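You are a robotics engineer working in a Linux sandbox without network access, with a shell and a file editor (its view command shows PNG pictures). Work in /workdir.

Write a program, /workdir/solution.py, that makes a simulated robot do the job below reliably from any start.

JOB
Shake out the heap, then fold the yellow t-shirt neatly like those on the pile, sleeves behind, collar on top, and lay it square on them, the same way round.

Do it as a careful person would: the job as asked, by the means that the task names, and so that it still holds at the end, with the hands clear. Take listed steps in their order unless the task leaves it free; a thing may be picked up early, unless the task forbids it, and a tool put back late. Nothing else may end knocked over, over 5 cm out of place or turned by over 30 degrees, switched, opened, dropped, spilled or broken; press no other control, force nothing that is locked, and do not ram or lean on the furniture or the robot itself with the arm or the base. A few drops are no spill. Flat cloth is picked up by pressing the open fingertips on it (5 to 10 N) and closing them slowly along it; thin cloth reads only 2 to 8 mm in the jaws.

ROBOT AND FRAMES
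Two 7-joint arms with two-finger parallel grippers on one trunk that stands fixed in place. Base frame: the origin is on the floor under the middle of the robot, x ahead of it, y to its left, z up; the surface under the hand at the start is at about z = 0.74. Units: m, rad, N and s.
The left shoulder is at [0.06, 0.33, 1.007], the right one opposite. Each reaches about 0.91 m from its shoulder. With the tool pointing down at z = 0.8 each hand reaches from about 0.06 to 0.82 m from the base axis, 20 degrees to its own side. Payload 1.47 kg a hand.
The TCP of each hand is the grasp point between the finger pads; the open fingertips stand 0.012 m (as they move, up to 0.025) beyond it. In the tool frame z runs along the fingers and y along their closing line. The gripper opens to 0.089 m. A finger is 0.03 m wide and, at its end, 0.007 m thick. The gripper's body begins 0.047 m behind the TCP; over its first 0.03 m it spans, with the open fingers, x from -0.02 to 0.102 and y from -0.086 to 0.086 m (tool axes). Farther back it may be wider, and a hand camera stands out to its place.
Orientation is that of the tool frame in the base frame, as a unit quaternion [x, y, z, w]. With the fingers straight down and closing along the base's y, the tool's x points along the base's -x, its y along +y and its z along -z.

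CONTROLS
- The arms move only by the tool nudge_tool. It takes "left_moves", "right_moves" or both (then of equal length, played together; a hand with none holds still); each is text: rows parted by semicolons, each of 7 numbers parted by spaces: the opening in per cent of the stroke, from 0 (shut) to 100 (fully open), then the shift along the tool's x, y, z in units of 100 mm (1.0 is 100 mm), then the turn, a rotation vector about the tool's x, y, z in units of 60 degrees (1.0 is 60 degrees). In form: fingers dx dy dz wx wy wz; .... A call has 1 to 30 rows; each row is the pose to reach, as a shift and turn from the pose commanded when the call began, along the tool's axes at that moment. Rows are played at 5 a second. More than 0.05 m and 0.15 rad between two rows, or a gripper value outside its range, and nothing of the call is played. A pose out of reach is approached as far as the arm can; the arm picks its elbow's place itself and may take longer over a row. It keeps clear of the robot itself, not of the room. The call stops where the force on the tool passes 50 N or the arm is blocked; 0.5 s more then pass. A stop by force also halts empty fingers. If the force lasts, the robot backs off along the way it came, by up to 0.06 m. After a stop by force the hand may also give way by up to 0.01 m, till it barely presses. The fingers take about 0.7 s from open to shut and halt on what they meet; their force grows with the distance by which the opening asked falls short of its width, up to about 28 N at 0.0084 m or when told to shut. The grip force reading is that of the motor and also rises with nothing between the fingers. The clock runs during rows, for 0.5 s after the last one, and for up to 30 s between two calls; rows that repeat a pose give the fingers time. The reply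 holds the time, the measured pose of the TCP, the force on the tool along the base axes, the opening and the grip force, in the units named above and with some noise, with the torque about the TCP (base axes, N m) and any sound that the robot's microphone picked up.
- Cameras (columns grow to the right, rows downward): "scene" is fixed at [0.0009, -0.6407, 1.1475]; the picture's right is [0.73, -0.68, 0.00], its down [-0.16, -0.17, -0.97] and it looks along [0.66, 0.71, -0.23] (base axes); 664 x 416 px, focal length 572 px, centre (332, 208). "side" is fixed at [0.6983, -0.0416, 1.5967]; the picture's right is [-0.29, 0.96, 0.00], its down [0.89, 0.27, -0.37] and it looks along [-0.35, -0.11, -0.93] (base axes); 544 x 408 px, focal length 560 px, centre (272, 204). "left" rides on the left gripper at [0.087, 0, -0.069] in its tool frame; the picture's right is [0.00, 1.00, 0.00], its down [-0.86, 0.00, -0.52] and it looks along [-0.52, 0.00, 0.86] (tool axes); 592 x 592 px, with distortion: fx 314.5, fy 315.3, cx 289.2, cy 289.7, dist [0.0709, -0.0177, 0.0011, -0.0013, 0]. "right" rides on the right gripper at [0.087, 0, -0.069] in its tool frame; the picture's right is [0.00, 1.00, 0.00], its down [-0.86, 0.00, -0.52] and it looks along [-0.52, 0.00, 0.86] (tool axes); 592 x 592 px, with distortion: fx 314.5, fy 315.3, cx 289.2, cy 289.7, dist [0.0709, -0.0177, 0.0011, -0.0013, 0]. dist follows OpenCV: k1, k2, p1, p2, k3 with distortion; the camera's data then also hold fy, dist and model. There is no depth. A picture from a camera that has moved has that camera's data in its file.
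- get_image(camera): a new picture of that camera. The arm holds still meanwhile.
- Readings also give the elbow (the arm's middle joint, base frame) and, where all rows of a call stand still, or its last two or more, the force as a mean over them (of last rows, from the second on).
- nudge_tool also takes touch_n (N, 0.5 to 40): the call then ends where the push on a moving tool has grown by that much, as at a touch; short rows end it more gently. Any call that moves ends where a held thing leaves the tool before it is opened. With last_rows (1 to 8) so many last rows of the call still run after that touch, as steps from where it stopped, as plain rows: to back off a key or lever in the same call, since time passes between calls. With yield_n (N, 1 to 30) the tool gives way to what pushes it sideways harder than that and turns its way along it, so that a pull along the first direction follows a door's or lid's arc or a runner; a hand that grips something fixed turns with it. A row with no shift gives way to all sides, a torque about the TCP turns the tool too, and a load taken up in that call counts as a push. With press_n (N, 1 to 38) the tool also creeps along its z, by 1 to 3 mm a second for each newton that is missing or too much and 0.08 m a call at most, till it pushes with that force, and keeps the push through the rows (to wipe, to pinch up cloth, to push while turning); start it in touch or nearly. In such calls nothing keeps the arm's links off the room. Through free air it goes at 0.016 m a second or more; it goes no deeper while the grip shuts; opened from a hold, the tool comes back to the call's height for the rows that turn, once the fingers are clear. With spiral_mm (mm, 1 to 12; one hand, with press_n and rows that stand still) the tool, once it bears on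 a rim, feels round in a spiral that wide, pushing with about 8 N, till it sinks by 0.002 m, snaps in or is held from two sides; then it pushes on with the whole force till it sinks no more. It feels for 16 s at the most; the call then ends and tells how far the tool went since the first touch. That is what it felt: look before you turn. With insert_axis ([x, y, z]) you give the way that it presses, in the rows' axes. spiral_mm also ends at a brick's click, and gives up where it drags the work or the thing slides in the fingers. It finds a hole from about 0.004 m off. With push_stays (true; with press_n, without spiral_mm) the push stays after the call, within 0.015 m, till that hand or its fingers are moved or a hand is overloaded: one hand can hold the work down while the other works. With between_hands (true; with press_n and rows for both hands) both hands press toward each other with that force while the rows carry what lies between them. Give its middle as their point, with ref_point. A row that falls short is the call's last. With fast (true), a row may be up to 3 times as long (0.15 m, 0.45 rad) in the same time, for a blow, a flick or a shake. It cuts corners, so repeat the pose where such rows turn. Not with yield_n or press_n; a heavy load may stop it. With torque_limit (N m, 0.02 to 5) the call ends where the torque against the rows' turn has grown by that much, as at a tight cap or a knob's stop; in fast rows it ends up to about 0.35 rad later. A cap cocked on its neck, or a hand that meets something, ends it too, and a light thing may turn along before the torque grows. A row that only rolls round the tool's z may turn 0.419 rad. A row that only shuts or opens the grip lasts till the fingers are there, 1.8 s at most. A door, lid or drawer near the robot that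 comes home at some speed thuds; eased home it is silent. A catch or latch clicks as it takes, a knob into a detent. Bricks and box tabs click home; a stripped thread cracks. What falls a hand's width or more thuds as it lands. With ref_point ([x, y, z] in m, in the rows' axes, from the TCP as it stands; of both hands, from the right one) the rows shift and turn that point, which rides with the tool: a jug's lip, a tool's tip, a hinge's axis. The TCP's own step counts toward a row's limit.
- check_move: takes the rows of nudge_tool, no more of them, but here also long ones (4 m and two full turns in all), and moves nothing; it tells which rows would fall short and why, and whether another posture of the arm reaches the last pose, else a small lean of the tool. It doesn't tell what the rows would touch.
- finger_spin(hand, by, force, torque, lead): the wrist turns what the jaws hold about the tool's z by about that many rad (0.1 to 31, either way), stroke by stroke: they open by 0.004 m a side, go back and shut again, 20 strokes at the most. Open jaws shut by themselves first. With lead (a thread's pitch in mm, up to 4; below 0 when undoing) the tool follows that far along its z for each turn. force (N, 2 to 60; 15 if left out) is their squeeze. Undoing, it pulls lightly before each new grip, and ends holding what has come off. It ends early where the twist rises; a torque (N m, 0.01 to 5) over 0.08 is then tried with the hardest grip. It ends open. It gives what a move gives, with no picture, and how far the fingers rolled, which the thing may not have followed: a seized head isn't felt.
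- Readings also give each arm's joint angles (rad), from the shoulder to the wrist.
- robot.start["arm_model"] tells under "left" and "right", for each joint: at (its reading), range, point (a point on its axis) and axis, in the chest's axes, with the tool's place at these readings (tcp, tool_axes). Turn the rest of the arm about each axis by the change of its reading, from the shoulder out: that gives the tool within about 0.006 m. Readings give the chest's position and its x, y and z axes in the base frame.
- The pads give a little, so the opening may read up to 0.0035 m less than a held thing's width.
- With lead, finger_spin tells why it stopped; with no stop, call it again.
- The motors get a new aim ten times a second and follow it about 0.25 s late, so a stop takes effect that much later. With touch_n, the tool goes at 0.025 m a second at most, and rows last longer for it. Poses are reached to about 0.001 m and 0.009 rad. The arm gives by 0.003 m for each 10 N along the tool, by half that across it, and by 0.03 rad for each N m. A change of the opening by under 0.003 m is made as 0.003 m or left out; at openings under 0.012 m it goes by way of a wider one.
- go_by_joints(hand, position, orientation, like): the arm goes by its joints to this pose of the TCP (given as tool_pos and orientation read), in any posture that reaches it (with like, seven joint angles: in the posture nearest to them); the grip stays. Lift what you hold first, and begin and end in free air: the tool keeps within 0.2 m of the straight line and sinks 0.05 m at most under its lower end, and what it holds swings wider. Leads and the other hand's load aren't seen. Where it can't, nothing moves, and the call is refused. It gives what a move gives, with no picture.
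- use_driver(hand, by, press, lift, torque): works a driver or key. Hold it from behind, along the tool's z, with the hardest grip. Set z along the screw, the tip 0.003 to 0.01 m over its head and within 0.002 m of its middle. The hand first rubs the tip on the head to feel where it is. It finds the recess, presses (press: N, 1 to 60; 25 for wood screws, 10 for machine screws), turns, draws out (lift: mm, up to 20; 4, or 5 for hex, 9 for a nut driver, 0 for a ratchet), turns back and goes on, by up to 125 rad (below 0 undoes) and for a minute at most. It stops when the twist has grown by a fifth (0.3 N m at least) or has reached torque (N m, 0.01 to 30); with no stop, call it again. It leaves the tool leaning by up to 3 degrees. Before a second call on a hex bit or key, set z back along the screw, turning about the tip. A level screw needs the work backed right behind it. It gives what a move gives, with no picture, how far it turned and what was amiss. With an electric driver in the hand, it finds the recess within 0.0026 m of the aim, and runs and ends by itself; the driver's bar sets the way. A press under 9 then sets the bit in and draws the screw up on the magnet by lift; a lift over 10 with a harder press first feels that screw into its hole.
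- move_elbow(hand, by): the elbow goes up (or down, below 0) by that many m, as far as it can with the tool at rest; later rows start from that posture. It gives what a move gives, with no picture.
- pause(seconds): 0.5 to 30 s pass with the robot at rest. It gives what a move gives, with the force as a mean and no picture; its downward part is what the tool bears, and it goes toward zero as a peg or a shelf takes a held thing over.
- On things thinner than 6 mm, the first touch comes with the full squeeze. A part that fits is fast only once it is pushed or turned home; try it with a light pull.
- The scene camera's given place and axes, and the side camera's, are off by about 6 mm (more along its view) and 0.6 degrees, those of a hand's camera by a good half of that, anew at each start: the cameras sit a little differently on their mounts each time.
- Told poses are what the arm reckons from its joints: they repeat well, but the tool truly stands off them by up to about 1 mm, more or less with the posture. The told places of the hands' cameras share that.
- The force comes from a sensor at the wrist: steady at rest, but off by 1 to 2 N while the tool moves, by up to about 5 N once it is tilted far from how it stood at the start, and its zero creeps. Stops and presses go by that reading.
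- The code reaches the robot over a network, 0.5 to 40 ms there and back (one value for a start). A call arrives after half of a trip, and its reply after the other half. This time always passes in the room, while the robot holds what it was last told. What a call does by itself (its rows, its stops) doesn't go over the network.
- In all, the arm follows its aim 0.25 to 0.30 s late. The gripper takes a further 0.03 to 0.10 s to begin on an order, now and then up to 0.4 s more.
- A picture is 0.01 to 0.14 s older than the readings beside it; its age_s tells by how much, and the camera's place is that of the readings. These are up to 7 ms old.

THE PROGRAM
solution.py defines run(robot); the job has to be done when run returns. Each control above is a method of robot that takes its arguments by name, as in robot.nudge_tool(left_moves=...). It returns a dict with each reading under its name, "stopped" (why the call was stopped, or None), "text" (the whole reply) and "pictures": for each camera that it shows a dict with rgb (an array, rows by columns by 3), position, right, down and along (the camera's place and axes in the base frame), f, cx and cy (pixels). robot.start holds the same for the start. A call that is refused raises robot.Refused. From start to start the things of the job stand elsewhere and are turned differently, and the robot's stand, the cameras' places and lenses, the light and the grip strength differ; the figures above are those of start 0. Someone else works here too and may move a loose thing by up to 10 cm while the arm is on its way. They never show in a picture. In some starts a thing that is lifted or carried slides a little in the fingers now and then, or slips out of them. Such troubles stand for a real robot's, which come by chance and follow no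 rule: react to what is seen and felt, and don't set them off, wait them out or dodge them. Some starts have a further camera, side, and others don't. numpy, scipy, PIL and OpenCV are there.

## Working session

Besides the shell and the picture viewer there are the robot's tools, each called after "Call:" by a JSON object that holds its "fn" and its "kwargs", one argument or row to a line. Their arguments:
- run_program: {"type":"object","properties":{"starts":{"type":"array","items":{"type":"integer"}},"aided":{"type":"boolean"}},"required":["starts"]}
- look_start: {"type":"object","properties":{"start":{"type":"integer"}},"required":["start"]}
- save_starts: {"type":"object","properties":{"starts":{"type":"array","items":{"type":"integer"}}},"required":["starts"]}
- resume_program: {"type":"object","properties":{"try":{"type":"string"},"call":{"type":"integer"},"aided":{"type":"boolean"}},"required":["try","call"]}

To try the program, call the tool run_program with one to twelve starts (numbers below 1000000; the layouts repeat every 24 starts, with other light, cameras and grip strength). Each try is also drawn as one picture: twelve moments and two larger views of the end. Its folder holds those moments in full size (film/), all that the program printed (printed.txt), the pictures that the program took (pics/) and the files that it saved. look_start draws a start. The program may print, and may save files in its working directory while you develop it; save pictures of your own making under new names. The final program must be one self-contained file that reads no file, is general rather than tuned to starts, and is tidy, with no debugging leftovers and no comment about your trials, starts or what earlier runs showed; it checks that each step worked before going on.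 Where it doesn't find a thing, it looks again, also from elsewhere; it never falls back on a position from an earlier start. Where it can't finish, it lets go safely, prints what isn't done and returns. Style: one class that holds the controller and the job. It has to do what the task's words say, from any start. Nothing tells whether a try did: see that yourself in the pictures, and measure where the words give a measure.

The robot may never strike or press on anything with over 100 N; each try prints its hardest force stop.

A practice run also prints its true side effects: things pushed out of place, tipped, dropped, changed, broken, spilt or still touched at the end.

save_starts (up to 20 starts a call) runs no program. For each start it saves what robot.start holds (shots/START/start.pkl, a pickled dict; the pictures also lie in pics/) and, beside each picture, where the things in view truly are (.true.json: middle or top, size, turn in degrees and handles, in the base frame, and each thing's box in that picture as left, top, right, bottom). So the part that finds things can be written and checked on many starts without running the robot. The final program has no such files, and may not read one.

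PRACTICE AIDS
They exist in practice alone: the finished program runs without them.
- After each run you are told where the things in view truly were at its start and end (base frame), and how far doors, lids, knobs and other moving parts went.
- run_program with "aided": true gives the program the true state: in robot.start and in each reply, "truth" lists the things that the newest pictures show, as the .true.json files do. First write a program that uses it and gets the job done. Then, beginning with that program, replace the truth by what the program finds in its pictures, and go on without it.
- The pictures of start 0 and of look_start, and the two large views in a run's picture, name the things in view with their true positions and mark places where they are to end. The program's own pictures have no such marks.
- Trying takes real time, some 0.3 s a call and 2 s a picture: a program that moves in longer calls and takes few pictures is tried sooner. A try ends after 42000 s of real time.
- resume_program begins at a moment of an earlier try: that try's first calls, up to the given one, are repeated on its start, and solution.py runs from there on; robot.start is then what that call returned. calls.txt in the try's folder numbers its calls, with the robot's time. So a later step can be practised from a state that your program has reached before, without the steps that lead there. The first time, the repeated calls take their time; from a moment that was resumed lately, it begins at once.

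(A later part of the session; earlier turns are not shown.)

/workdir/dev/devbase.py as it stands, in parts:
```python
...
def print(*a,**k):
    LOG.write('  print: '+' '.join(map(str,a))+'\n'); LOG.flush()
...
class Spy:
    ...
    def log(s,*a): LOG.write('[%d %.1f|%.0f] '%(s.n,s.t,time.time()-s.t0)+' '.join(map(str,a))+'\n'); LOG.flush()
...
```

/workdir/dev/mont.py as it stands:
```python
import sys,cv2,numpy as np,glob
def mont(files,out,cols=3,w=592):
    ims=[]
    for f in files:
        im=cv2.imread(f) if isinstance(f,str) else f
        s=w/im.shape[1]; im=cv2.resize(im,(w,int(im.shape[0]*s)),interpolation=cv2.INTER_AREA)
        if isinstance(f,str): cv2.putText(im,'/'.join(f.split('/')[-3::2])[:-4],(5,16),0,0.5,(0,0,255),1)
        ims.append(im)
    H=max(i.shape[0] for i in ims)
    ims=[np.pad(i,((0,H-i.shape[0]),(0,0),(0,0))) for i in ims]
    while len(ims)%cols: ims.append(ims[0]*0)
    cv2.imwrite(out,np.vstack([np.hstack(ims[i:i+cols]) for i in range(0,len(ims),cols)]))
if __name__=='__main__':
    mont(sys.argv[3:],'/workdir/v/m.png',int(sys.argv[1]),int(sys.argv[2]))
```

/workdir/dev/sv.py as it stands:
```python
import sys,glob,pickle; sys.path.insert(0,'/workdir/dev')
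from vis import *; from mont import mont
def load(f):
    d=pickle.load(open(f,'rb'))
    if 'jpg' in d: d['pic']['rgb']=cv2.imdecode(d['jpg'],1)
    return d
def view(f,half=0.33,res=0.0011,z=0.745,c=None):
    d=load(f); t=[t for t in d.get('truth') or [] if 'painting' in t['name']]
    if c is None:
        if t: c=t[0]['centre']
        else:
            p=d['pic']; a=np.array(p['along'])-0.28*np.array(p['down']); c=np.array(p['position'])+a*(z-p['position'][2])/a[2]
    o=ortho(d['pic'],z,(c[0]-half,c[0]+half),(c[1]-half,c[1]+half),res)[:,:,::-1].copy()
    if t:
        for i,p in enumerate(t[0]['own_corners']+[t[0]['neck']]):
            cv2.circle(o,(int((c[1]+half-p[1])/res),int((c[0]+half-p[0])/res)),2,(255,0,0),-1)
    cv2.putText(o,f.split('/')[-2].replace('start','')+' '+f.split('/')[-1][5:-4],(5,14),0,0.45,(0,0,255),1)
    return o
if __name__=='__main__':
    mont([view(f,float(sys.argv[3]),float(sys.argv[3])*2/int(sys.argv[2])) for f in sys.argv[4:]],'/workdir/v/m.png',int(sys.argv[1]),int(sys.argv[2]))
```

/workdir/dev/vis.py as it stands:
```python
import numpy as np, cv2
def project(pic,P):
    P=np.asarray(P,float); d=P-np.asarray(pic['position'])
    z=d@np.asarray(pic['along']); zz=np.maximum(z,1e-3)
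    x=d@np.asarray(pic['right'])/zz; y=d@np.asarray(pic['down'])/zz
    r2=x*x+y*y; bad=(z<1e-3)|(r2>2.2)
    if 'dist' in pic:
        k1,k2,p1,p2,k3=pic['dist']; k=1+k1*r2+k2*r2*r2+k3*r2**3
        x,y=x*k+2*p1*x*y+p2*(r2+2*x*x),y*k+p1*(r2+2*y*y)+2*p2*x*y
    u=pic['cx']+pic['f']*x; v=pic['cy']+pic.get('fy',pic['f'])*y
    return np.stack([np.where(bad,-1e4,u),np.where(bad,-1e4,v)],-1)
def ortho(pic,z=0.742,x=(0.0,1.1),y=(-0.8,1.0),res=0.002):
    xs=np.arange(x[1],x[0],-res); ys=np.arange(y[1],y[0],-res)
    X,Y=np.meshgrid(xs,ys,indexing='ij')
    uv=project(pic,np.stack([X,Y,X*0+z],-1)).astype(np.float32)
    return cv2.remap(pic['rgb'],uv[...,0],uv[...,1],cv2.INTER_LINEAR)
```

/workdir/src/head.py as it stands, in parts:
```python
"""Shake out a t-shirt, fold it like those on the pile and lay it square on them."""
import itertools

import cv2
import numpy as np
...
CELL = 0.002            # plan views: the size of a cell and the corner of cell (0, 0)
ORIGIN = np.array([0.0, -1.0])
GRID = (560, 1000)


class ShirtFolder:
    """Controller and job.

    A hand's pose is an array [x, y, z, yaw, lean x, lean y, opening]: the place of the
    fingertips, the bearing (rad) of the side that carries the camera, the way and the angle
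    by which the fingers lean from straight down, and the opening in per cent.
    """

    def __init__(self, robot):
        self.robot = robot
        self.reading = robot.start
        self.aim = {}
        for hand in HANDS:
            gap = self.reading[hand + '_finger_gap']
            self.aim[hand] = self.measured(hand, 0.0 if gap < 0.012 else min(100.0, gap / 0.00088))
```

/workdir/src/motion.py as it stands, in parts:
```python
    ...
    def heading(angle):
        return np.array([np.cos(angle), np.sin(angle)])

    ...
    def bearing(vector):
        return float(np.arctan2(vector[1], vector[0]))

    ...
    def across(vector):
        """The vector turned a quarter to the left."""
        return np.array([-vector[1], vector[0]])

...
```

View /workdir/v/m.png

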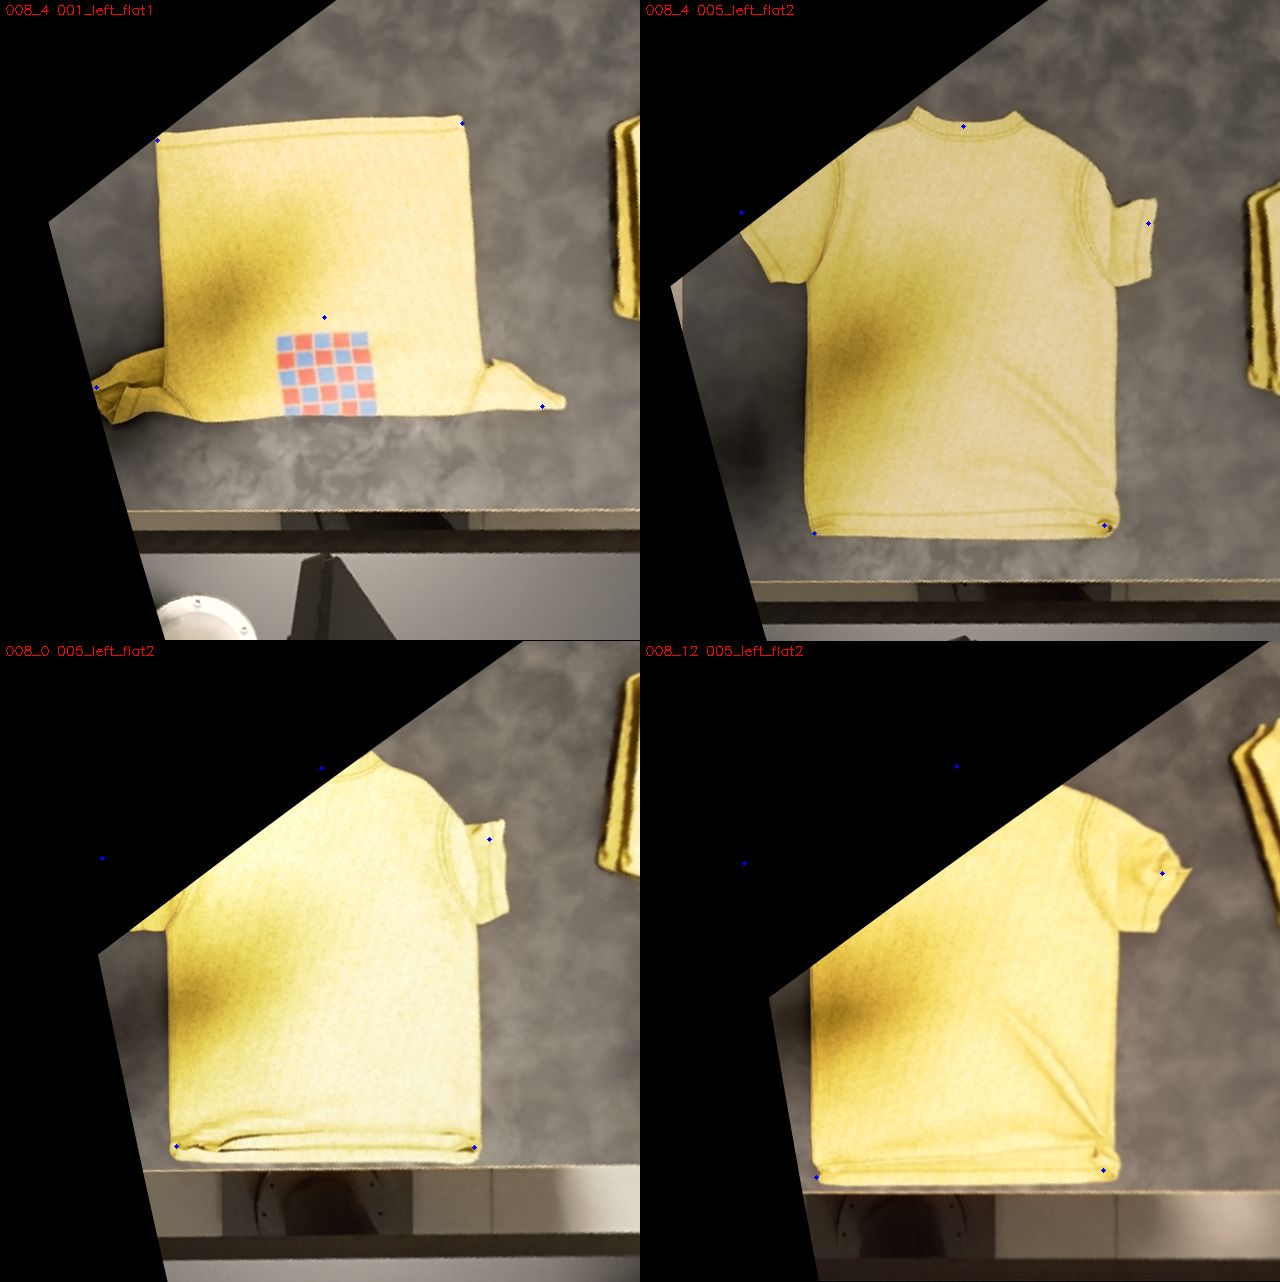

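```bash
cd /workdir; cat > dev/lay.py <<'E'
import json,glob,pickle,numpy as np
L={}
for n in range(24):
    th={}
    for f in sorted(glob.glob(f'/workdir/shots/{n}/pics/*.true.json')):
        for t in json.load(open(f))['things']: th[(t['name'],tuple(t['centre']))]=t
    st=pickle.load(open(f'/workdir/shots/{n}/start.pkl','rb'))
    T=list(th.values())
    p=sorted([t for t in T if 'folded' in t['name']],key=lambda t:-t['centre'][2]); h=[t for t in T if 'painting' in t['name']]
    L[n]=dict(pile=p,heap=h,key=st['left_tool_pos'],other=[t for t in T if 'shirt' not in t['name']])
if __name__=='__main__':
    for n,d in L.items():
        p=d['pile'][0]; h=d['heap'][0]; c=np.array(p['centre'][:2]); a=np.radians(p['yaw']+90); u=np.array([np.cos(a),np.sin(a)])
        far=c+u*0.115; near=c-u*0.115; v=np.array([-u[1],u[0]])
        print(n,'pile',p['centre'][:2],round(p['yaw']+90),'heap',h['centre'][:2],'Rfar %.2f Rnear %.2f | Lfar %.2f Lnear %.2f'%(np.linalg.norm(far-[0.06,-0.33]),np.linalg.norm(near-[0.06,-0.33]),np.linalg.norm(far+v*0.08-[0.06,0.33]),np.linalg.norm(near+v*0.08-[0.06,0.33])),d['key'])
E
python3 dev/lay.py
cat > dev/o1.py <<'E'
import sys,glob; sys.path.insert(0,'/workdir/dev')
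from sv import *
ims=[]
for d in sorted(glob.glob('/workdir/runs/009_*')):
    o=[ortho(load(f)['pic'],0.742,(0.1,1.15),(-0.9,0.9),0.003) for f in sorted(glob.glob(d+'/shot*.pkl'))]
    w=o[0].shape[1]//2
    im=np.hstack([o[0][:,:w],o[1][:,w:]])[:,:,::-1].copy(); cv2.putText(im,d.split('start')[1],(5,20),0,0.6,(0,0,255),2); ims.append(im)
mont(ims,'/workdir/v/m.png',3,600)
E
python3 dev/o1.py
```

```text
0 pile [0.646, -0.321] -9 heap [0.581, -0.052] Rfar 0.70 Rnear 0.47 | Lfar 0.92 Lnear 0.74 [0.3832, 0.0826, 1.0666]
1 pile [0.613, -0.133] -17 heap [0.463, 0.067] Rfar 0.68 Rnear 0.50 | Lfar 0.80 Lnear 0.58 [0.4379, 0.3295, 1.0164]
2 pile [0.654, 0.011] -24 heap [0.519, 0.293] Rfar 0.76 Rnear 0.62 | Lfar 0.79 Lnear 0.56 [0.4155, 0.4876, 1.0185]
3 pile [0.655, -0.157] -3 heap [0.518, 0.137] Rfar 0.73 Rnear 0.51 | Lfar 0.82 Lnear 0.63 [0.3674, 0.2824, 1.0992]
4 pile [0.505, -0.189] 1 heap [0.56, 0.101] Rfar 0.58 Rnear 0.36 | Lfar 0.71 Lnear 0.55 [0.4444, 0.2339, 1.0374]
5 pile [0.713, -0.182] -17 heap [0.483, 0.07] Rfar 0.77 Rnear 0.57 | Lfar 0.92 Lnear 0.69 [0.3868, 0.2535, 1.0582]
6 pile [0.713, -0.176] -2 heap [0.581, 0.128] Rfar 0.78 Rnear 0.56 | Lfar 0.88 Lnear 0.69 [0.38, 0.2641, 1.0958]
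7 pile [0.655, -0.275] -2 heap [0.461, -0.027] Rfar 0.71 Rnear 0.48 | Lfar 0.89 Lnear 0.71 [0.3684, 0.1323, 1.1017]
8 pile [0.538, 0.064] 21 heap [0.565, 0.36] Rfar 0.73 Rnear 0.51 | Lfar 0.58 Lnear 0.41 [0.4396, 0.4669, 1.0177]
9 pile [0.559, -0.308] 15 heap [0.579, -0.049] Rfar 0.61 Rnear 0.39 | Lfar 0.79 Lnear 0.70 [0.3748, 0.1136, 1.0854]
10 pile [0.602, 0.001] -10 heap [0.463, 0.297] Rfar 0.73 Rnear 0.55 | Lfar 0.72 Lnear 0.50 [0.4188, 0.4854, 1.0467]
11 pile [0.59, -0.236] 17 heap [0.529, -0.003] Rfar 0.65 Rnear 0.42 | Lfar 0.77 Lnear 0.66 [0.439, 0.147, 1.0521]
12 pile [0.642, -0.446] 17 heap [0.63, -0.202] Rfar 0.70 Rnear 0.50 | Lfar 0.94 Lnear 0.86 [0.4617, 0.0353, 0.9824]
13 pile [0.592, -0.341] -15 heap [0.56, -0.118] Rfar 0.64 Rnear 0.42 | Lfar 0.91 Lnear 0.72 [0.3806, 0.0924, 1.0923]Traceback (most recent call last):
  File "/workdir/dev/lay.py", line 13, in <module>
    p=d['pile'][0]; h=d['heap'][0]; c=np.array(p['centre'][:2]); a=np.radians(p['yaw']+90); u=np.array([np.cos(a),np.sin(a)])
      ~~~~~~~~~^^^
IndexError: list index out of range
```

View /workdir/v/m.png

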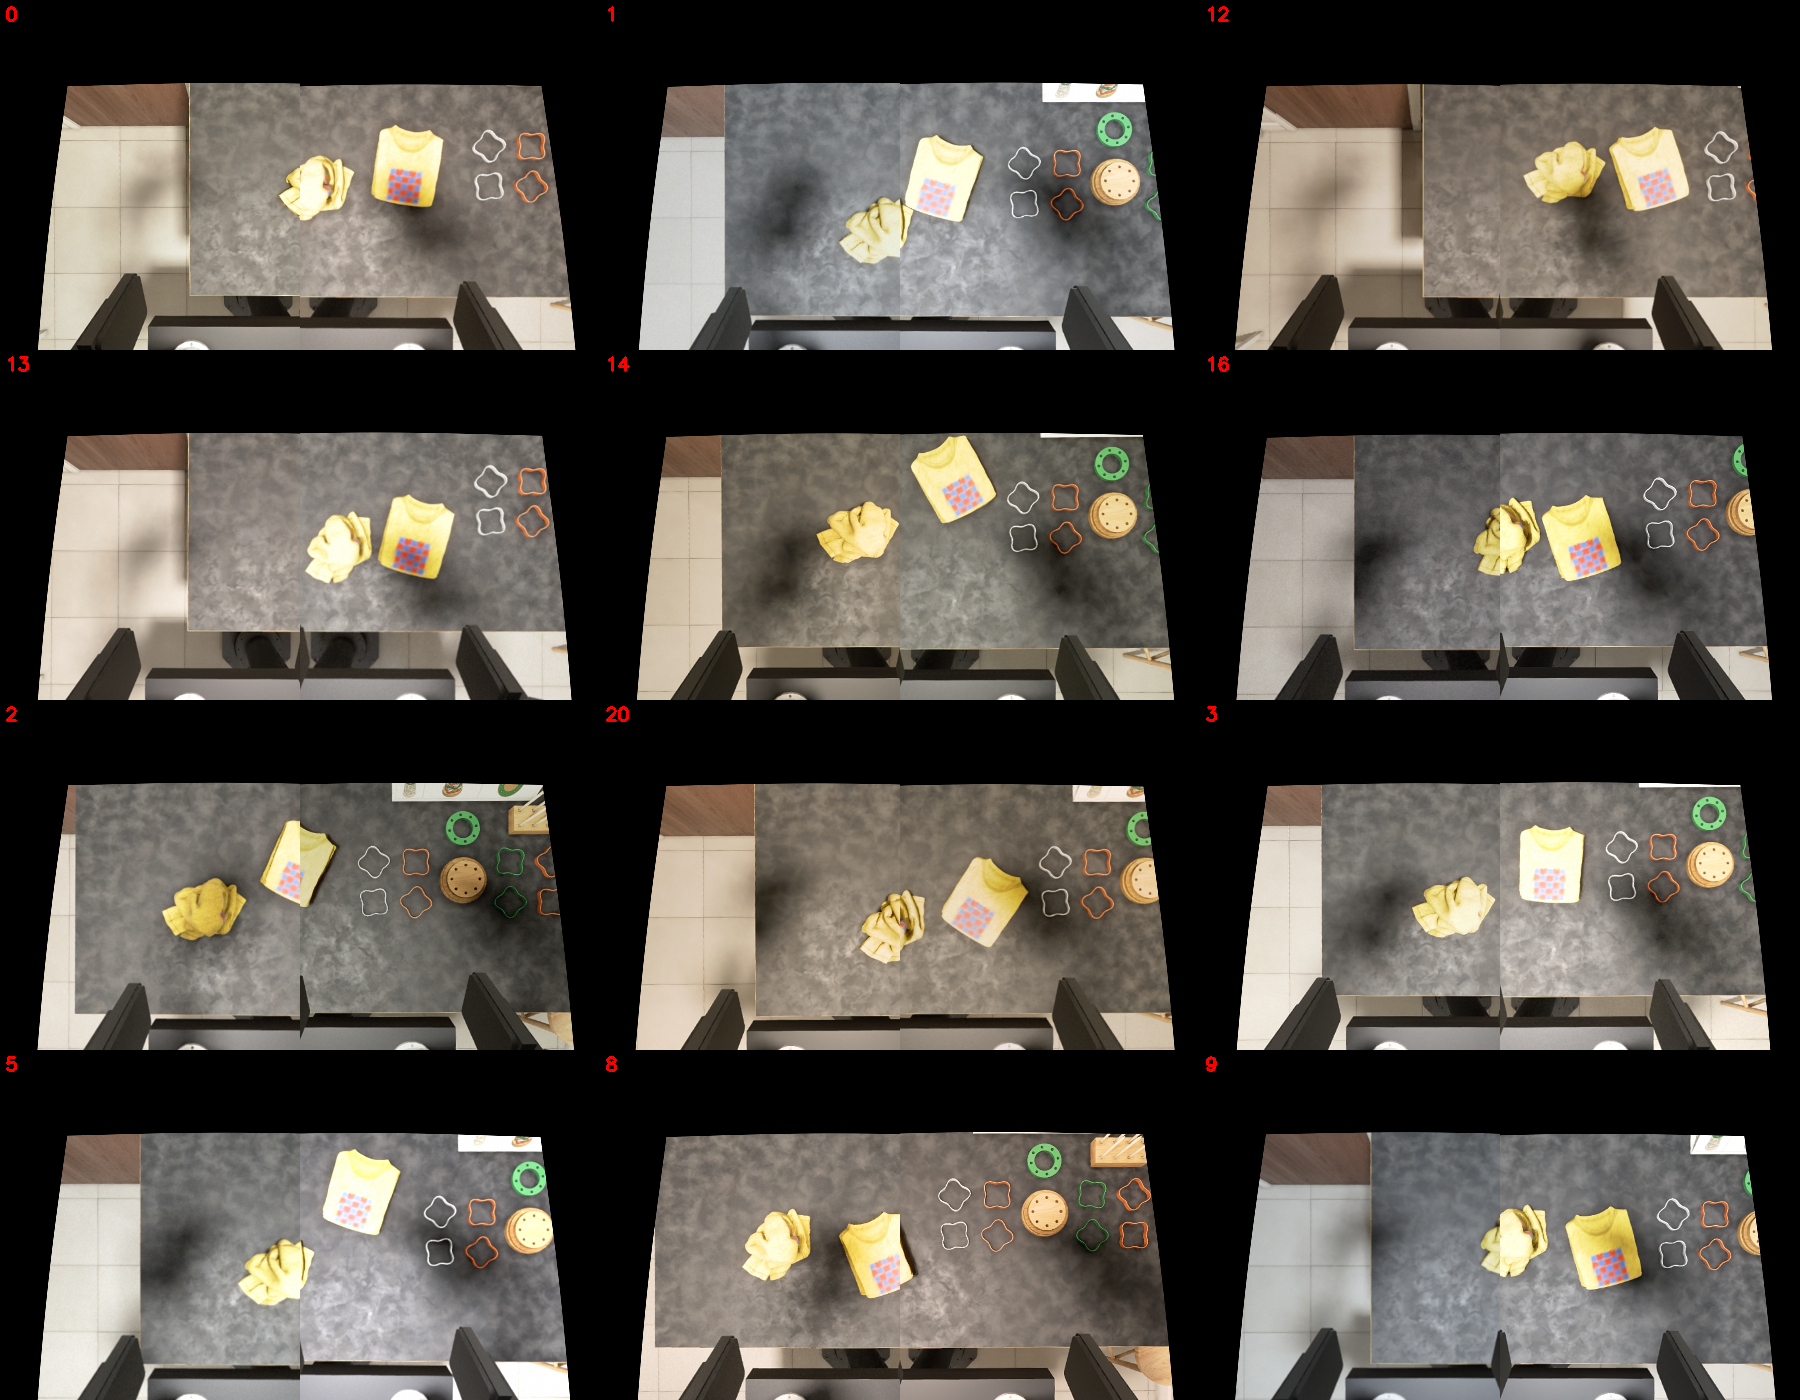

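```bash
cd /workdir; grep -h variant runs/008_*/log.txt; python3 dev/mont.py 4 440 runs/009_start5/pics/*right*.png runs/009_start2/pics/003*left*.png shots/1/pics/000_left.png shots/5/pics/000_left.png shots/12/pics/000_left.png shots/17/pics/000_left.png shots/20/pics/000_left.png 2>&1 | tail -1; ls runs/009_start5/pics
```

```text
[0.0|0] variant 1 wall 1798638432.5975294
[0.0|0] variant 2 wall 1798638434.01214
[0.0|0] variant 0 wall 1798638432.7693777
[0.0|0] variant 2 wall 1798638431.346803
[0.0|0] variant 1 wall 1798638434.0318525
[0.0|0] variant 2 wall 1798638434.1011226
000_left.json
000_left.png
000_right.json
000_right.png
000_scene.json
000_scene.png
000_side.json
000_side.png
003_left.json
003_left.png
004_right.json
004_right.png
```

View /workdir/v/m.png

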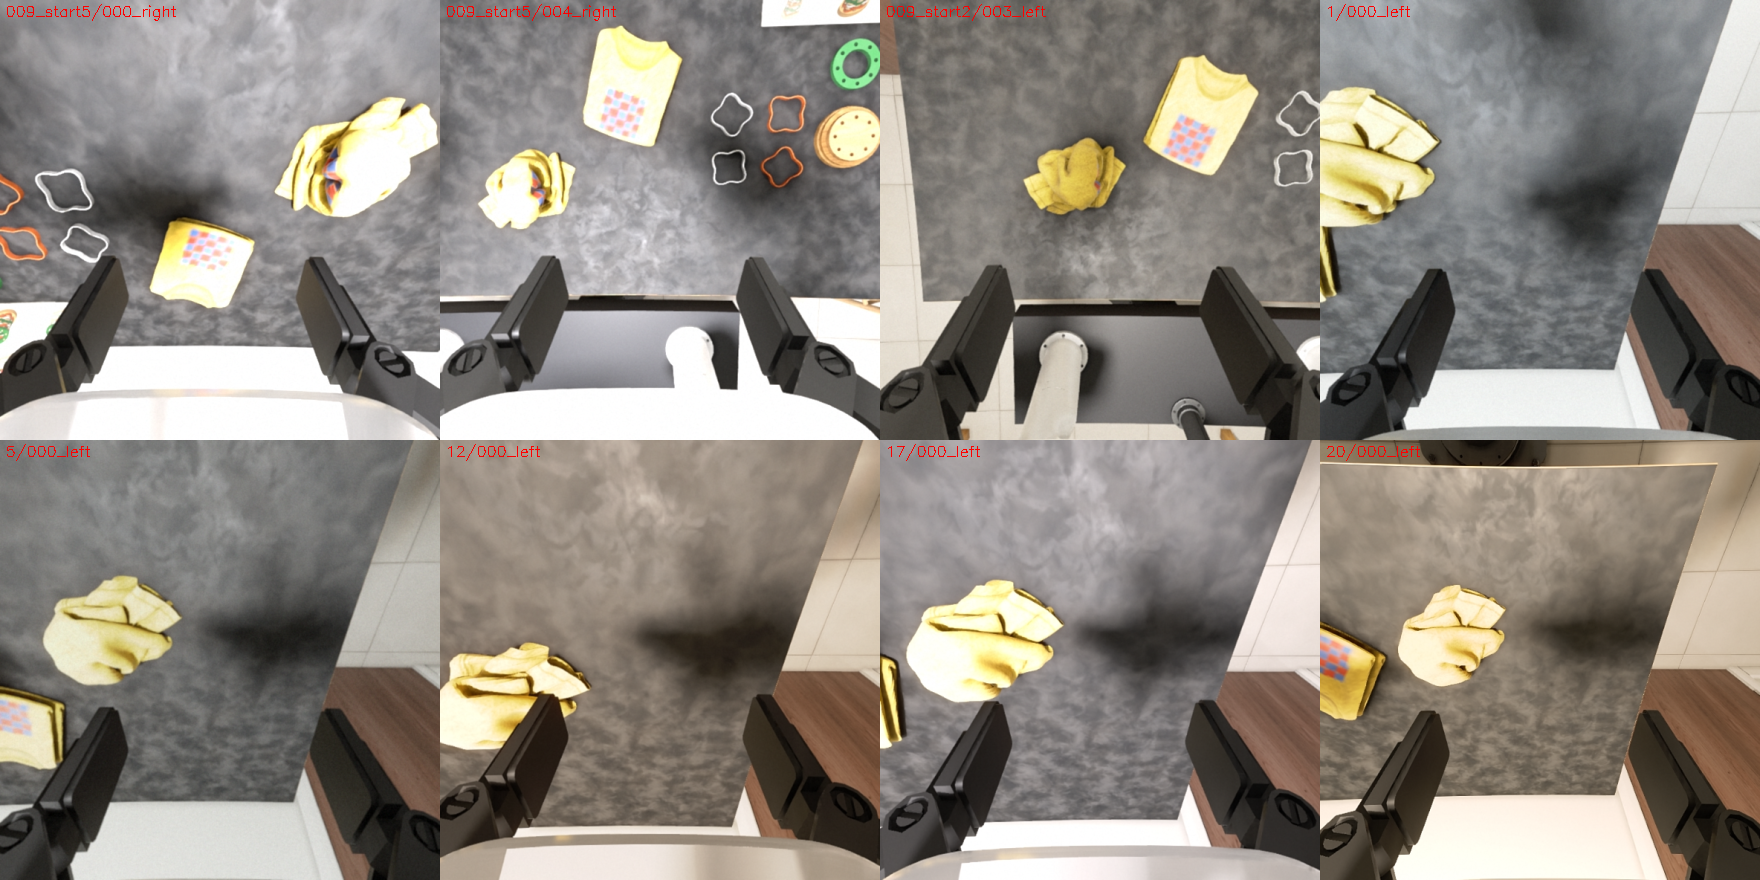

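```bash
cd /workdir; cat > src/see.py <<'E'
    # ---- sight ----

    @staticmethod
    def to_cells(points):
        return (np.asarray(points, float) - ORIGIN) / CELL

    @staticmethod
    def disc(radius):
        return cv2.getStructuringElement(cv2.MORPH_ELLIPSE, (2 * round(radius / CELL) + 1,) * 2)

    def sample(self, layer, points):
        """The values of a plan view's layer at places on the table."""
        cells = np.rint(self.to_cells(points)).astype(int)
        return layer[np.clip(cells[..., 0], 0, GRID[0] - 1), np.clip(cells[..., 1], 0, GRID[1] - 1)]

    @staticmethod
    def places(mask):
        return ORIGIN + CELL * np.argwhere(mask)

    @staticmethod
    def outline(mask):
        contours, _ = cv2.findContours(mask.astype(np.uint8), cv2.RETR_EXTERNAL, cv2.CHAIN_APPROX_NONE)
        points = ORIGIN + CELL * max(contours, key=len)[:, 0, ::-1]
        return points if cv2.contourArea(points.astype(np.float32), True) > 0 else points[::-1]

    @staticmethod
    def blobs(mask, least_area):
        """The connected parts of a mask, the largest first."""
        count, labels, stats, _ = cv2.connectedComponentsWithStats(mask.astype(np.uint8))
        order = sorted(range(1, count), key=lambda label: -stats[label, cv2.CC_STAT_AREA])
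        return [labels == label for label in order if stats[label, cv2.CC_STAT_AREA] * CELL ** 2 >= least_area]

    def plan(self, picture, z):
        """A picture drawn onto the level z: its colours, what is in sight, and where cloth and print are."""
        x, y = np.meshgrid(*(ORIGIN[i] + CELL * np.arange(GRID[i]) for i in (0, 1)), indexing='ij')
        rays = np.stack([x, y, np.full(GRID, z)], -1) - picture['position']
        depth = np.maximum(rays @ picture['along'], 1e-3)
        a, b = (np.clip(rays @ picture[axis] / depth, -1.2, 1.2) for axis in ('right', 'down'))
        k1, k2, p1, p2, k3 = picture.get('dist', np.zeros(5))
        r2 = a * a + b * b
        gain = 1 + r2 * (k1 + r2 * (k2 + r2 * k3))
        u = picture['cx'] + picture['f'] * (a * gain + 2 * p1 * a * b + p2 * (r2 + 2 * a * a))
        v = picture['cy'] + picture.get('fy', picture['f']) * (b * gain + p1 * (r2 + 2 * b * b) + 2 * p2 * a * b)
        u, v = u.astype(np.float32), v.astype(np.float32)
        free = np.zeros(picture['rgb'].shape[:2], np.uint8)
        cv2.fillPoly(free, [np.int32(np.array(WINDOW) * free.shape[::-1])], 1)
        seen = cv2.remap(free, u, v, cv2.INTER_NEAREST) > 0
        raw = cv2.remap(cv2.GaussianBlur(picture['rgb'], (0, 0), 0.6), u, v, cv2.INTER_LINEAR).astype(np.float32)
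        top = seen & (x > self.near_edge + 0.005) & (y < self.left_edge - 0.005) & (x < FAR_EDGE)

        plain = raw[top & (raw[..., 2] > 0.65 * raw[..., 1]) & (raw.max(-1) < 170) & (raw.max(-1) > 40)]
        cast = np.median(plain / plain.mean(1, keepdims=True), axis=0) if len(plain) > 500 else np.ones(3)
        red, green, blue = np.moveaxis(raw / cast, -1, 0)
        level = np.maximum(np.maximum(red, green), blue) + 12
        yellow = (np.minimum(red, green) - blue) / level > np.interp(level, [120, 250], [0.24, 0.1])
        yellow &= (green > 0.7 * red) & (red > 0.85 * green)
        glaring = raw[..., :2].min(-1) > 249
        reds = ((red - green) / level > 0.14) & ((green - blue) / level < 0.16) & (level > 70)
        blues = ((blue - red) / level > 0.09) & (level > 70)
        near = [cv2.blur(np.float32(part), (15, 15)) > 0.1 for part in (reds, blues)]
        printed = cv2.morphologyEx(np.uint8((reds | blues) & near[0] & near[1] & top), cv2.MORPH_CLOSE, self.disc(0.012))
        printed = cv2.morphologyEx(printed, cv2.MORPH_OPEN, self.disc(0.004)) > 0
        cloth = cv2.morphologyEx(np.uint8((yellow | glaring | printed) & top), cv2.MORPH_OPEN, self.disc(0.002))
        cloth = cv2.morphologyEx(cloth, cv2.MORPH_CLOSE, self.disc(0.004))
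        contours, _ = cv2.findContours(cloth, cv2.RETR_EXTERNAL, cv2.CHAIN_APPROX_SIMPLE)
        cv2.drawContours(cloth, contours, -1, 1, -1)
        return SimpleNamespace(grey=raw.mean(-1), seen=seen, top=top, cloth=cloth > 0, yellow=yellow & top,
                               printed=printed, eye=np.array(picture['position']), raw=raw)

    def table_edge(self, view, start, direction):
        """Going from a place along an axis, where the table top ends."""
        bare = view.seen & (cv2.dilate(np.uint8(cv2.morphologyEx(np.uint8(view.cloth), cv2.MORPH_OPEN, self.disc(0.008))
                                                & cv2.dilate(np.uint8(view.yellow), self.disc(0.01))), self.disc(0.016)) == 0)
        steps = np.arange(0.0, 0.7, CELL)
        band = start + steps[:, None, None] * direction + np.arange(-0.15, 0.15, CELL)[:, None] * self.across(direction)
        grey = np.ma.array(np.log(self.sample(view.grey, band) + 15), mask=~self.sample(bare, band))
        change = grey[2:] - grey[:-2]
        strength = np.where(change.count(1) > 40, np.abs(np.ma.median(change, axis=1).filled(0)), 0)
        found = np.flatnonzero(strength > 0.13)
        return None if len(found) == 0 else start + steps[found[0] + 1] * direction

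    def extent(self, mask, start, direction, offsets, share=50):
        """How far a mask runs from a line across the direction: a percentile over rays."""
        steps = np.arange(0.0, 0.6, CELL / 2)
        rays = start + steps[:, None, None] * direction + np.asarray(offsets)[:, None] * self.across(direction)
        return np.percentile(steps[np.argmin(self.sample(mask, rays), axis=0)], share)

    def find_pile(self, view):
        """The folded shirts in a view: middle, way to the collar, width and length, and the print's middle."""
        found = []
        for patch in self.blobs(view.printed, 0.004):
            middle, sides, degrees = cv2.minAreaRect(self.places(patch).astype(np.float32))
            if min(sides) < 0.7 * max(sides):
                continue
            middle = np.array(middle)
            ways = [self.heading(np.radians(degrees + 90 * quarter)) for quarter in range(4)]
            rays = np.linspace(-0.03, 0.03, 13)
            up = -min(ways, key=lambda way: self.extent(view.cloth, middle, way, rays, 30))
            for _ in range(2):
                edges = [[self.extent(view.cloth, middle + along * up, side * self.across(up), [0.0])
                          for along in np.linspace(-0.03, 0.11, 15)] for side in (1, -1)]
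                slopes = [side * (edge[i + 7] - edge[i]) / 0.07 for side, edge in zip((1, -1), edges) for i in range(8)]
                up = self.heading(self.bearing(up) + np.clip(np.median(slopes), -0.06, 0.06))
            left, right = np.percentile(edges, 30, axis=1)
            fold = self.extent(view.cloth, middle, -up, rays, 30)
            collar = self.extent(view.cloth, middle, up, np.linspace(-0.065, 0.065, 27), 85)
            width, length = 2 * min(left, right) + min(abs(left - right), 0.004), fold + collar
            centre = middle + (collar - fold) / 2 * up
            rim = centre + [sign * (length / 2 + 0.008) * up + side * (width / 2 + 0.008) * self.across(up)
                            for sign in (1, -1) for side in (1, -1)]
            if 0.14 < width < 0.26 and width < length < 0.3 and self.sample(view.top, rim).all():
                found.append(SimpleNamespace(centre=centre, up=up, width=width, length=length, mark=middle))
        return found
E
python3 - <<'E'
s=open('/workdir/src/head.py').read()
s=s.replace("import itertools\n","import itertools\nfrom types import SimpleNamespace\n")
s=s.replace("GRID = (560, 1000)\n","""GRID = (560, 1000)
FAR_EDGE = 1.0
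# The part of a hand's picture that the open gripper leaves free, in shares of width and height.
WINDOW = [(0.003, 0.003), (0.997, 0.003), (0.997, 0.74), (0.76, 0.545), (0.65, 0.545), (0.65, 0.85),
          (0.33, 0.85), (0.33, 0.545), (0.22, 0.545), (0.003, 0.74)]
""")
s=s.replace("        self.aim = {}\n","        self.near_edge, self.left_edge = 0.0, 1.0\n        self.aim = {}\n")
open('/workdir/src/head.py','w').write(s)
E
sed -i '1s/^/\n/' src/see.py; sed -i '$ d' src/motion.py; tail -3 src/motion.py
cat > dev/pt.py <<'E'
import sys,glob,os,time; sys.path.insert(0,'/workdir/dev')
from sv import *
src=''.join(open('/workdir/src/%s.py'%p).read() for p in ('head','motion','see','job') if os.path.exists('/workdir/src/%s.py'%p))
G={}; exec(compile(src,'all','exec'),G); SF=G['ShirtFolder']; CELL=G['CELL']; ORIGIN=G['ORIGIN']
def blank():
    s=SF.__new__(SF); s.near_edge,s.left_edge=0.0,1.0; s.pile=None; return s
def draw(v,box=(0.15,1.0,-0.8,0.8),pts=(),polys=(),label='',scale=1):
    im=np.uint8(v.raw)[:,:,::-1].copy(); im[~v.seen]//=4
    im=cv2.resize(im,None,fx=scale,fy=scale,interpolation=cv2.INTER_LINEAR)
    for m,c in((v.cloth,(255,0,0)),(v.printed,(0,160,0))):
        m=cv2.resize(np.uint8(m),None,fx=scale,fy=scale,interpolation=cv2.INTER_NEAREST)
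        cv2.drawContours(im,cv2.findContours(m,cv2.RETR_LIST,cv2.CHAIN_APPROX_NONE)[0],-1,c,1)
    px=lambda p:np.int32(np.rint(((np.asarray(p)[...,:2]-ORIGIN)/CELL+0.5)*scale-0.5))[...,::-1]
    for p in pts: cv2.circle(im,tuple(map(int,px(p))),3,(0,0,255),-1)
    for p in polys: cv2.polylines(im,[px(np.array(p)).copy()],True,(0,0,255),1)
    a,b=px([box[0],box[2]]),px([box[1],box[3]]); im=im[max(a[1],0):b[1],max(a[0],0):b[0]][::-1,::-1].copy()
    cv2.putText(im,label,(5,16),0,0.5,(0,0,255),1); return im
def rect(p): 
    n=SF.across(p.up); return [p.centre+a*p.up*p.length/2+b*n*p.width/2 for a,b in((1,1),(1,-1),(-1,-1),(-1,1))]
E
cat > dev/p1.py <<'E'
from pt import *
ims=[]
for d in sorted(glob.glob('/workdir/runs/009_*')):
    s=blank(); D=[load(f) for f in sorted(glob.glob(d+'/shot*.pkl'))]
    t0=time.time(); v=s.plan(D[0]['pic'],0.74); dt=time.time()-t0
    le=s.table_edge(v,np.array([0.55,0.1]),np.array([0,1.0])); s.left_edge=le[1]
    v=s.plan(D[1]['pic'],0.74); ne=s.table_edge(v,np.array([0.42,v.eye[1]]),np.array([-1.0,0])); s.near_edge=ne[0]
    tr=max([t for q in D for t in q['truth'] if 'folded' in t['name']],key=lambda t:t['centre'][2])
    out=''
    for q in D:
        v=s.plan(q['pic'],0.782); P=s.find_pile(v)
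        out+=' | '+' '.join('%s %.1f w%.3f l%.3f m%.3f'%(((p.centre-tr['centre'][:2])*1000).round(),np.degrees(s.bearing(p.up))-tr['yaw']-90,p.width,p.length,(p.mark-p.centre)@p.up) for p in P)
        if q is D[0] or 1: ims.append(draw(v,(0.15,1.0,v.eye[1]-0.55,v.eye[1]+0.55),polys=[rect(p) for p in P],label=d[-8:]))
    print(d[-8:],'%.2f'%dt,round(le[1],3),round(ne[0],3),out)
mont(ims,'/workdir/v/m.png',6,330)
E
cd dev; python3 p1.py
```

```text
        pose = self.pose(hand, place, height, 0.0, (lean, 0.0), 100.0)
        pose[:3] -= self.attitude(pose).apply([0.087, 0.0, -0.069 - TIP])
        return poseTraceback (most recent call last):
  File "/workdir/dev/p1.py", line 8, in <module>
    tr=max([t for q in D for t in q['truth'] if 'folded' in t['name']],key=lambda t:t['centre'][2])
ValueError: max() iterable argument is empty
```

View /workdir/v/m.png

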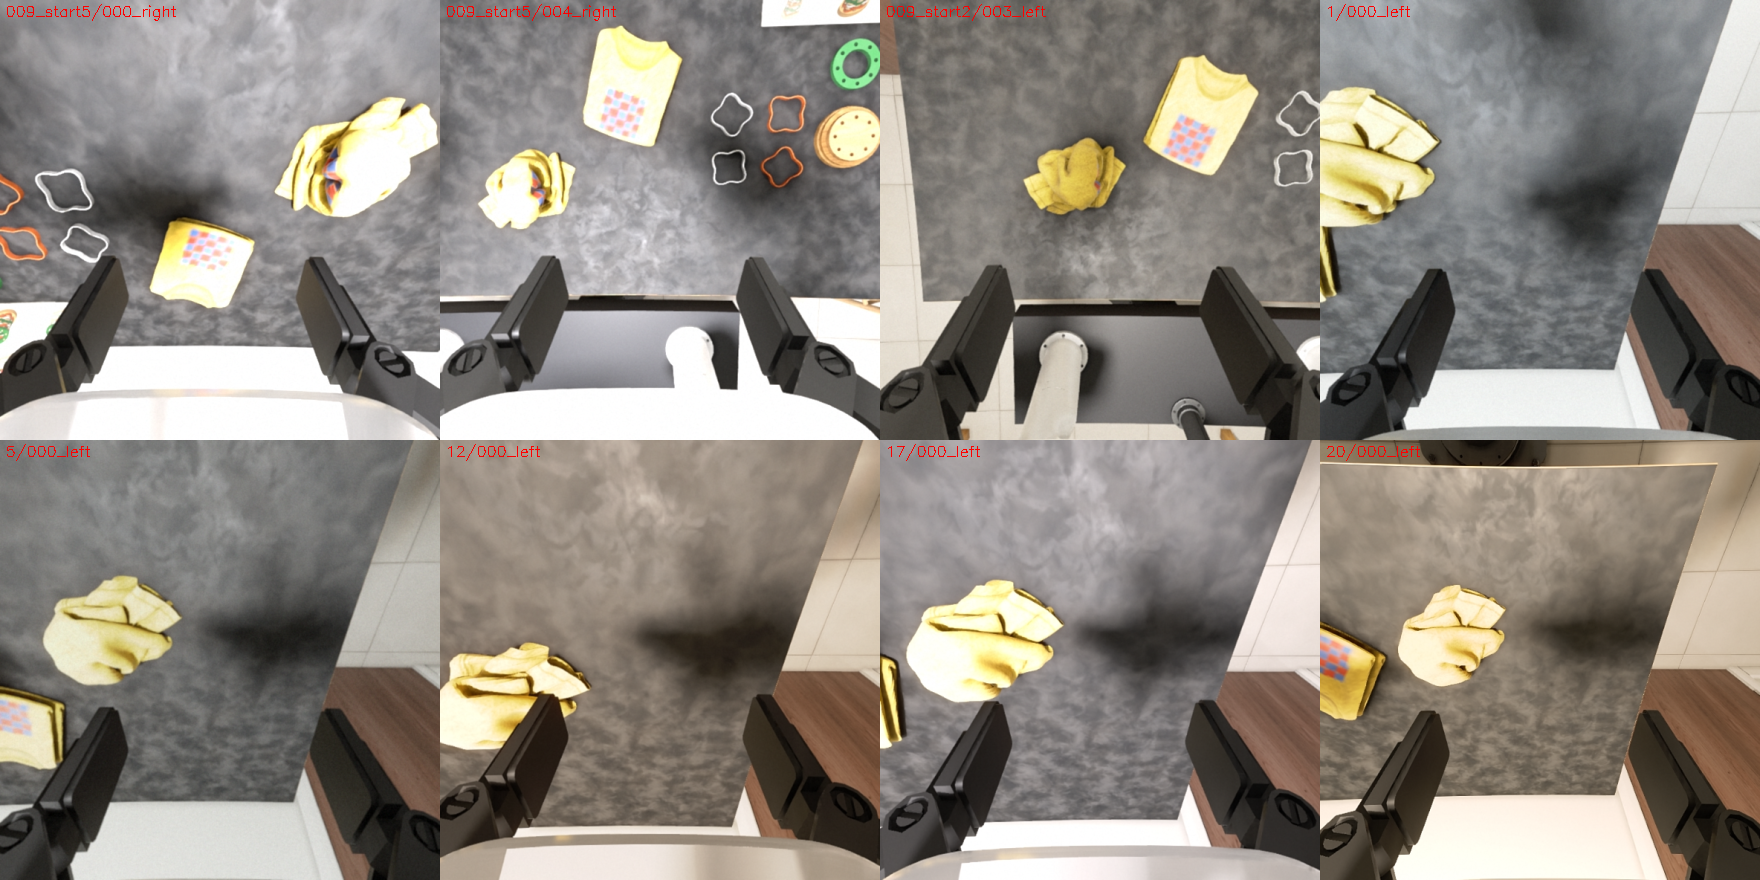

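```bash
cd /workdir/dev; python3 - <<'E'
from pt import *
for d in sorted(glob.glob('/workdir/runs/009_*'))[:5]:
    for f in sorted(glob.glob(d+'/shot*.pkl')): print(f[-35:],[t['name'] for t in load(f)['truth']])
E
sed -i 's/^    tr=max(.*$/    tr=max([t for q in D for t in q["truth"] if "folded" in t["name"]] or [dict(centre=[0,0,0],yaw=-90)],key=lambda t:t["centre"][2])/' p1.py; python3 p1.py
```

```text
s/009_start0/shot_003_left_over.pkl ['yellow painting t-shirt']
/009_start0/shot_004_right_over.pkl ['yellow painting t-shirt']
s/009_start1/shot_003_left_over.pkl ['yellow painting t-shirt']
/009_start1/shot_004_right_over.pkl ['yellow painting t-shirt']
/009_start12/shot_003_left_over.pkl ['yellow painting t-shirt']
009_start12/shot_004_right_over.pkl ['yellow painting t-shirt']
/009_start13/shot_003_left_over.pkl ['yellow painting t-shirt']
009_start13/shot_004_right_over.pkl ['yellow painting t-shirt']
/009_start14/shot_003_left_over.pkl ['yellow painting t-shirt']
009_start14/shot_004_right_over.pkl ['yellow painting t-shirt']
9_start0 0.15 0.33 0.26  |  | [ 640. -314.] -8.2 w0.178 l0.218 m-0.054
9_start1 0.10 0.526 0.2  |  | 
_start12 0.10 0.23 0.258  |  | 
_start13 0.09 0.334 0.306  |  | [ 584. -339.] -14.7 w0.181 l0.214 m-0.054
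_start14 0.10 0.534 0.254  |  | 
_start16 0.10 0.436 0.26  |  | [ 581. -243.] 18.5 w0.182 l0.218 m-0.057
9_start2 0.09 0.674 0.212  | [650.   4.] -25.2 w0.182 l0.218 m-0.056 | [660.   9.] -21.2 w0.166 l0.211 m-0.062
_start20 0.09 0.434 0.208  |  | 
9_start3 0.09 0.534 0.262  |  | [ 651. -154.] -3.4 w0.164 l0.204 m-0.057
9_start5 0.10 0.478 0.216  |  | 
9_start8 0.10 0.736 0.258  | [539.  70.] 21.4 w0.165 l0.211 m-0.063 | 
9_start9 0.10 0.386 0.208  |  | [ 553. -307.] 14.9 w0.180 l0.215 m-0.056
```

View /workdir/v/m.png

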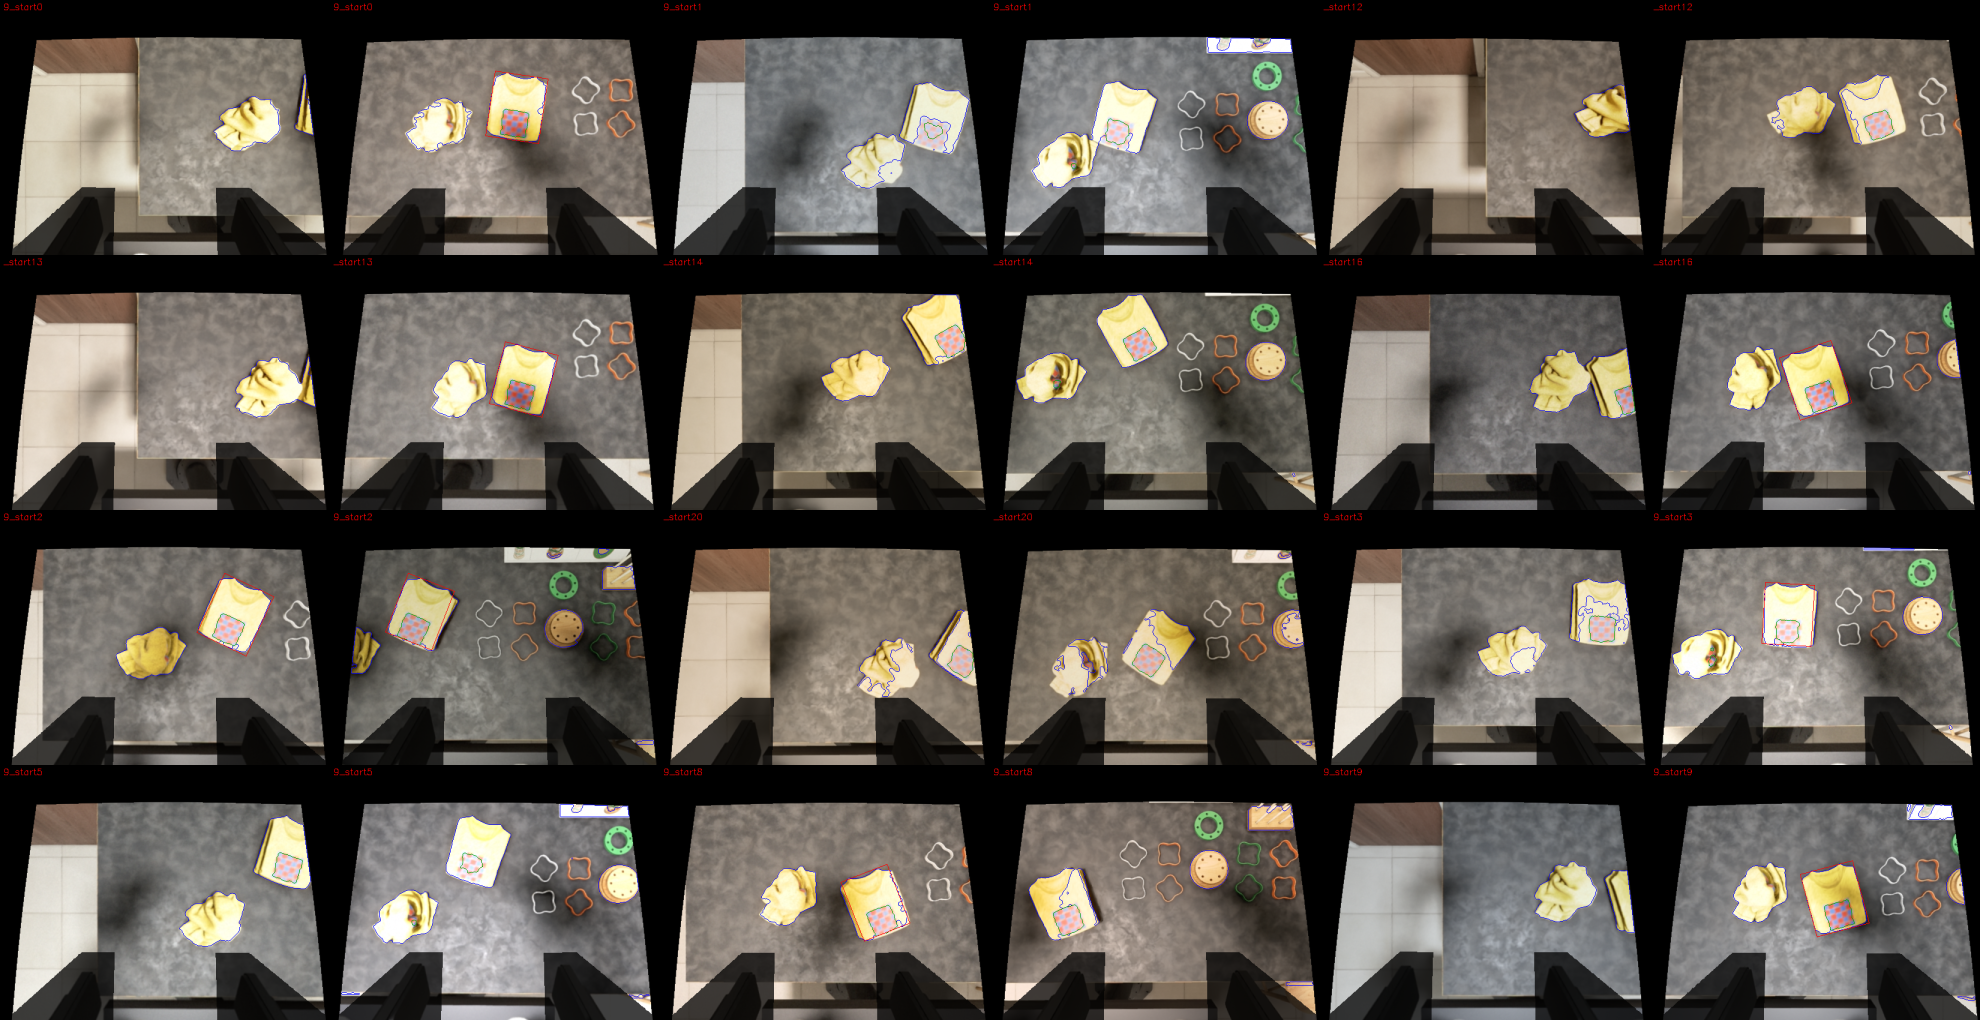

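```bash
cd /workdir/dev; cat > p2.py <<'E'
from pt import *
ims=[]
fs=sorted(glob.glob('/workdir/runs/009_*/shot_004*.pkl'))+sorted(glob.glob('/workdir/runs/008_*/shot_005*.pkl'))[:3]+sorted(glob.glob('/workdir/runs/009_start20/shot_003*.pkl'))
for f in fs:
    s=blank(); s.near_edge=0.31; s.left_edge=0.23 if '009' in f and '004' in f else 0.3
    v=s.plan(load(f)['pic'],0.745); top=v.top.copy(); top[:, :int((1-0.5)/CELL)]=0; top[int(0.8/CELL):]=0
    raw=v.raw[top]; plain=raw[(raw[:,2]>0.65*raw[:,1])&(raw.max(1)<170)&(raw.max(1)>40)]
    cast=np.median(plain/plain.mean(1,keepdims=True),0); c=raw/cast
    X=(c[:,0]+c[:,1])/2; Y=X-c[:,2]
    H=np.histogram2d(Y,X,bins=(200,300),range=((-40,160),(0,300)))[0][::-1]
    im=cv2.applyColorMap(np.uint8(np.clip(np.log1p(H)*50,0,255)),cv2.COLORMAP_INFERNO)
    for x in (100,200): im[:,x]=90
    for y in (160,140,120): im[y]=90
    cv2.putText(im,f.split('/')[-2][-8:]+' '+str(cast.round(2)),(2,12),0,0.4,(255,255,255),1); ims.append(im)
mont(ims,'/workdir/v/m.png',4,420)
E
python3 p2.py
```

```text
(no output)
```

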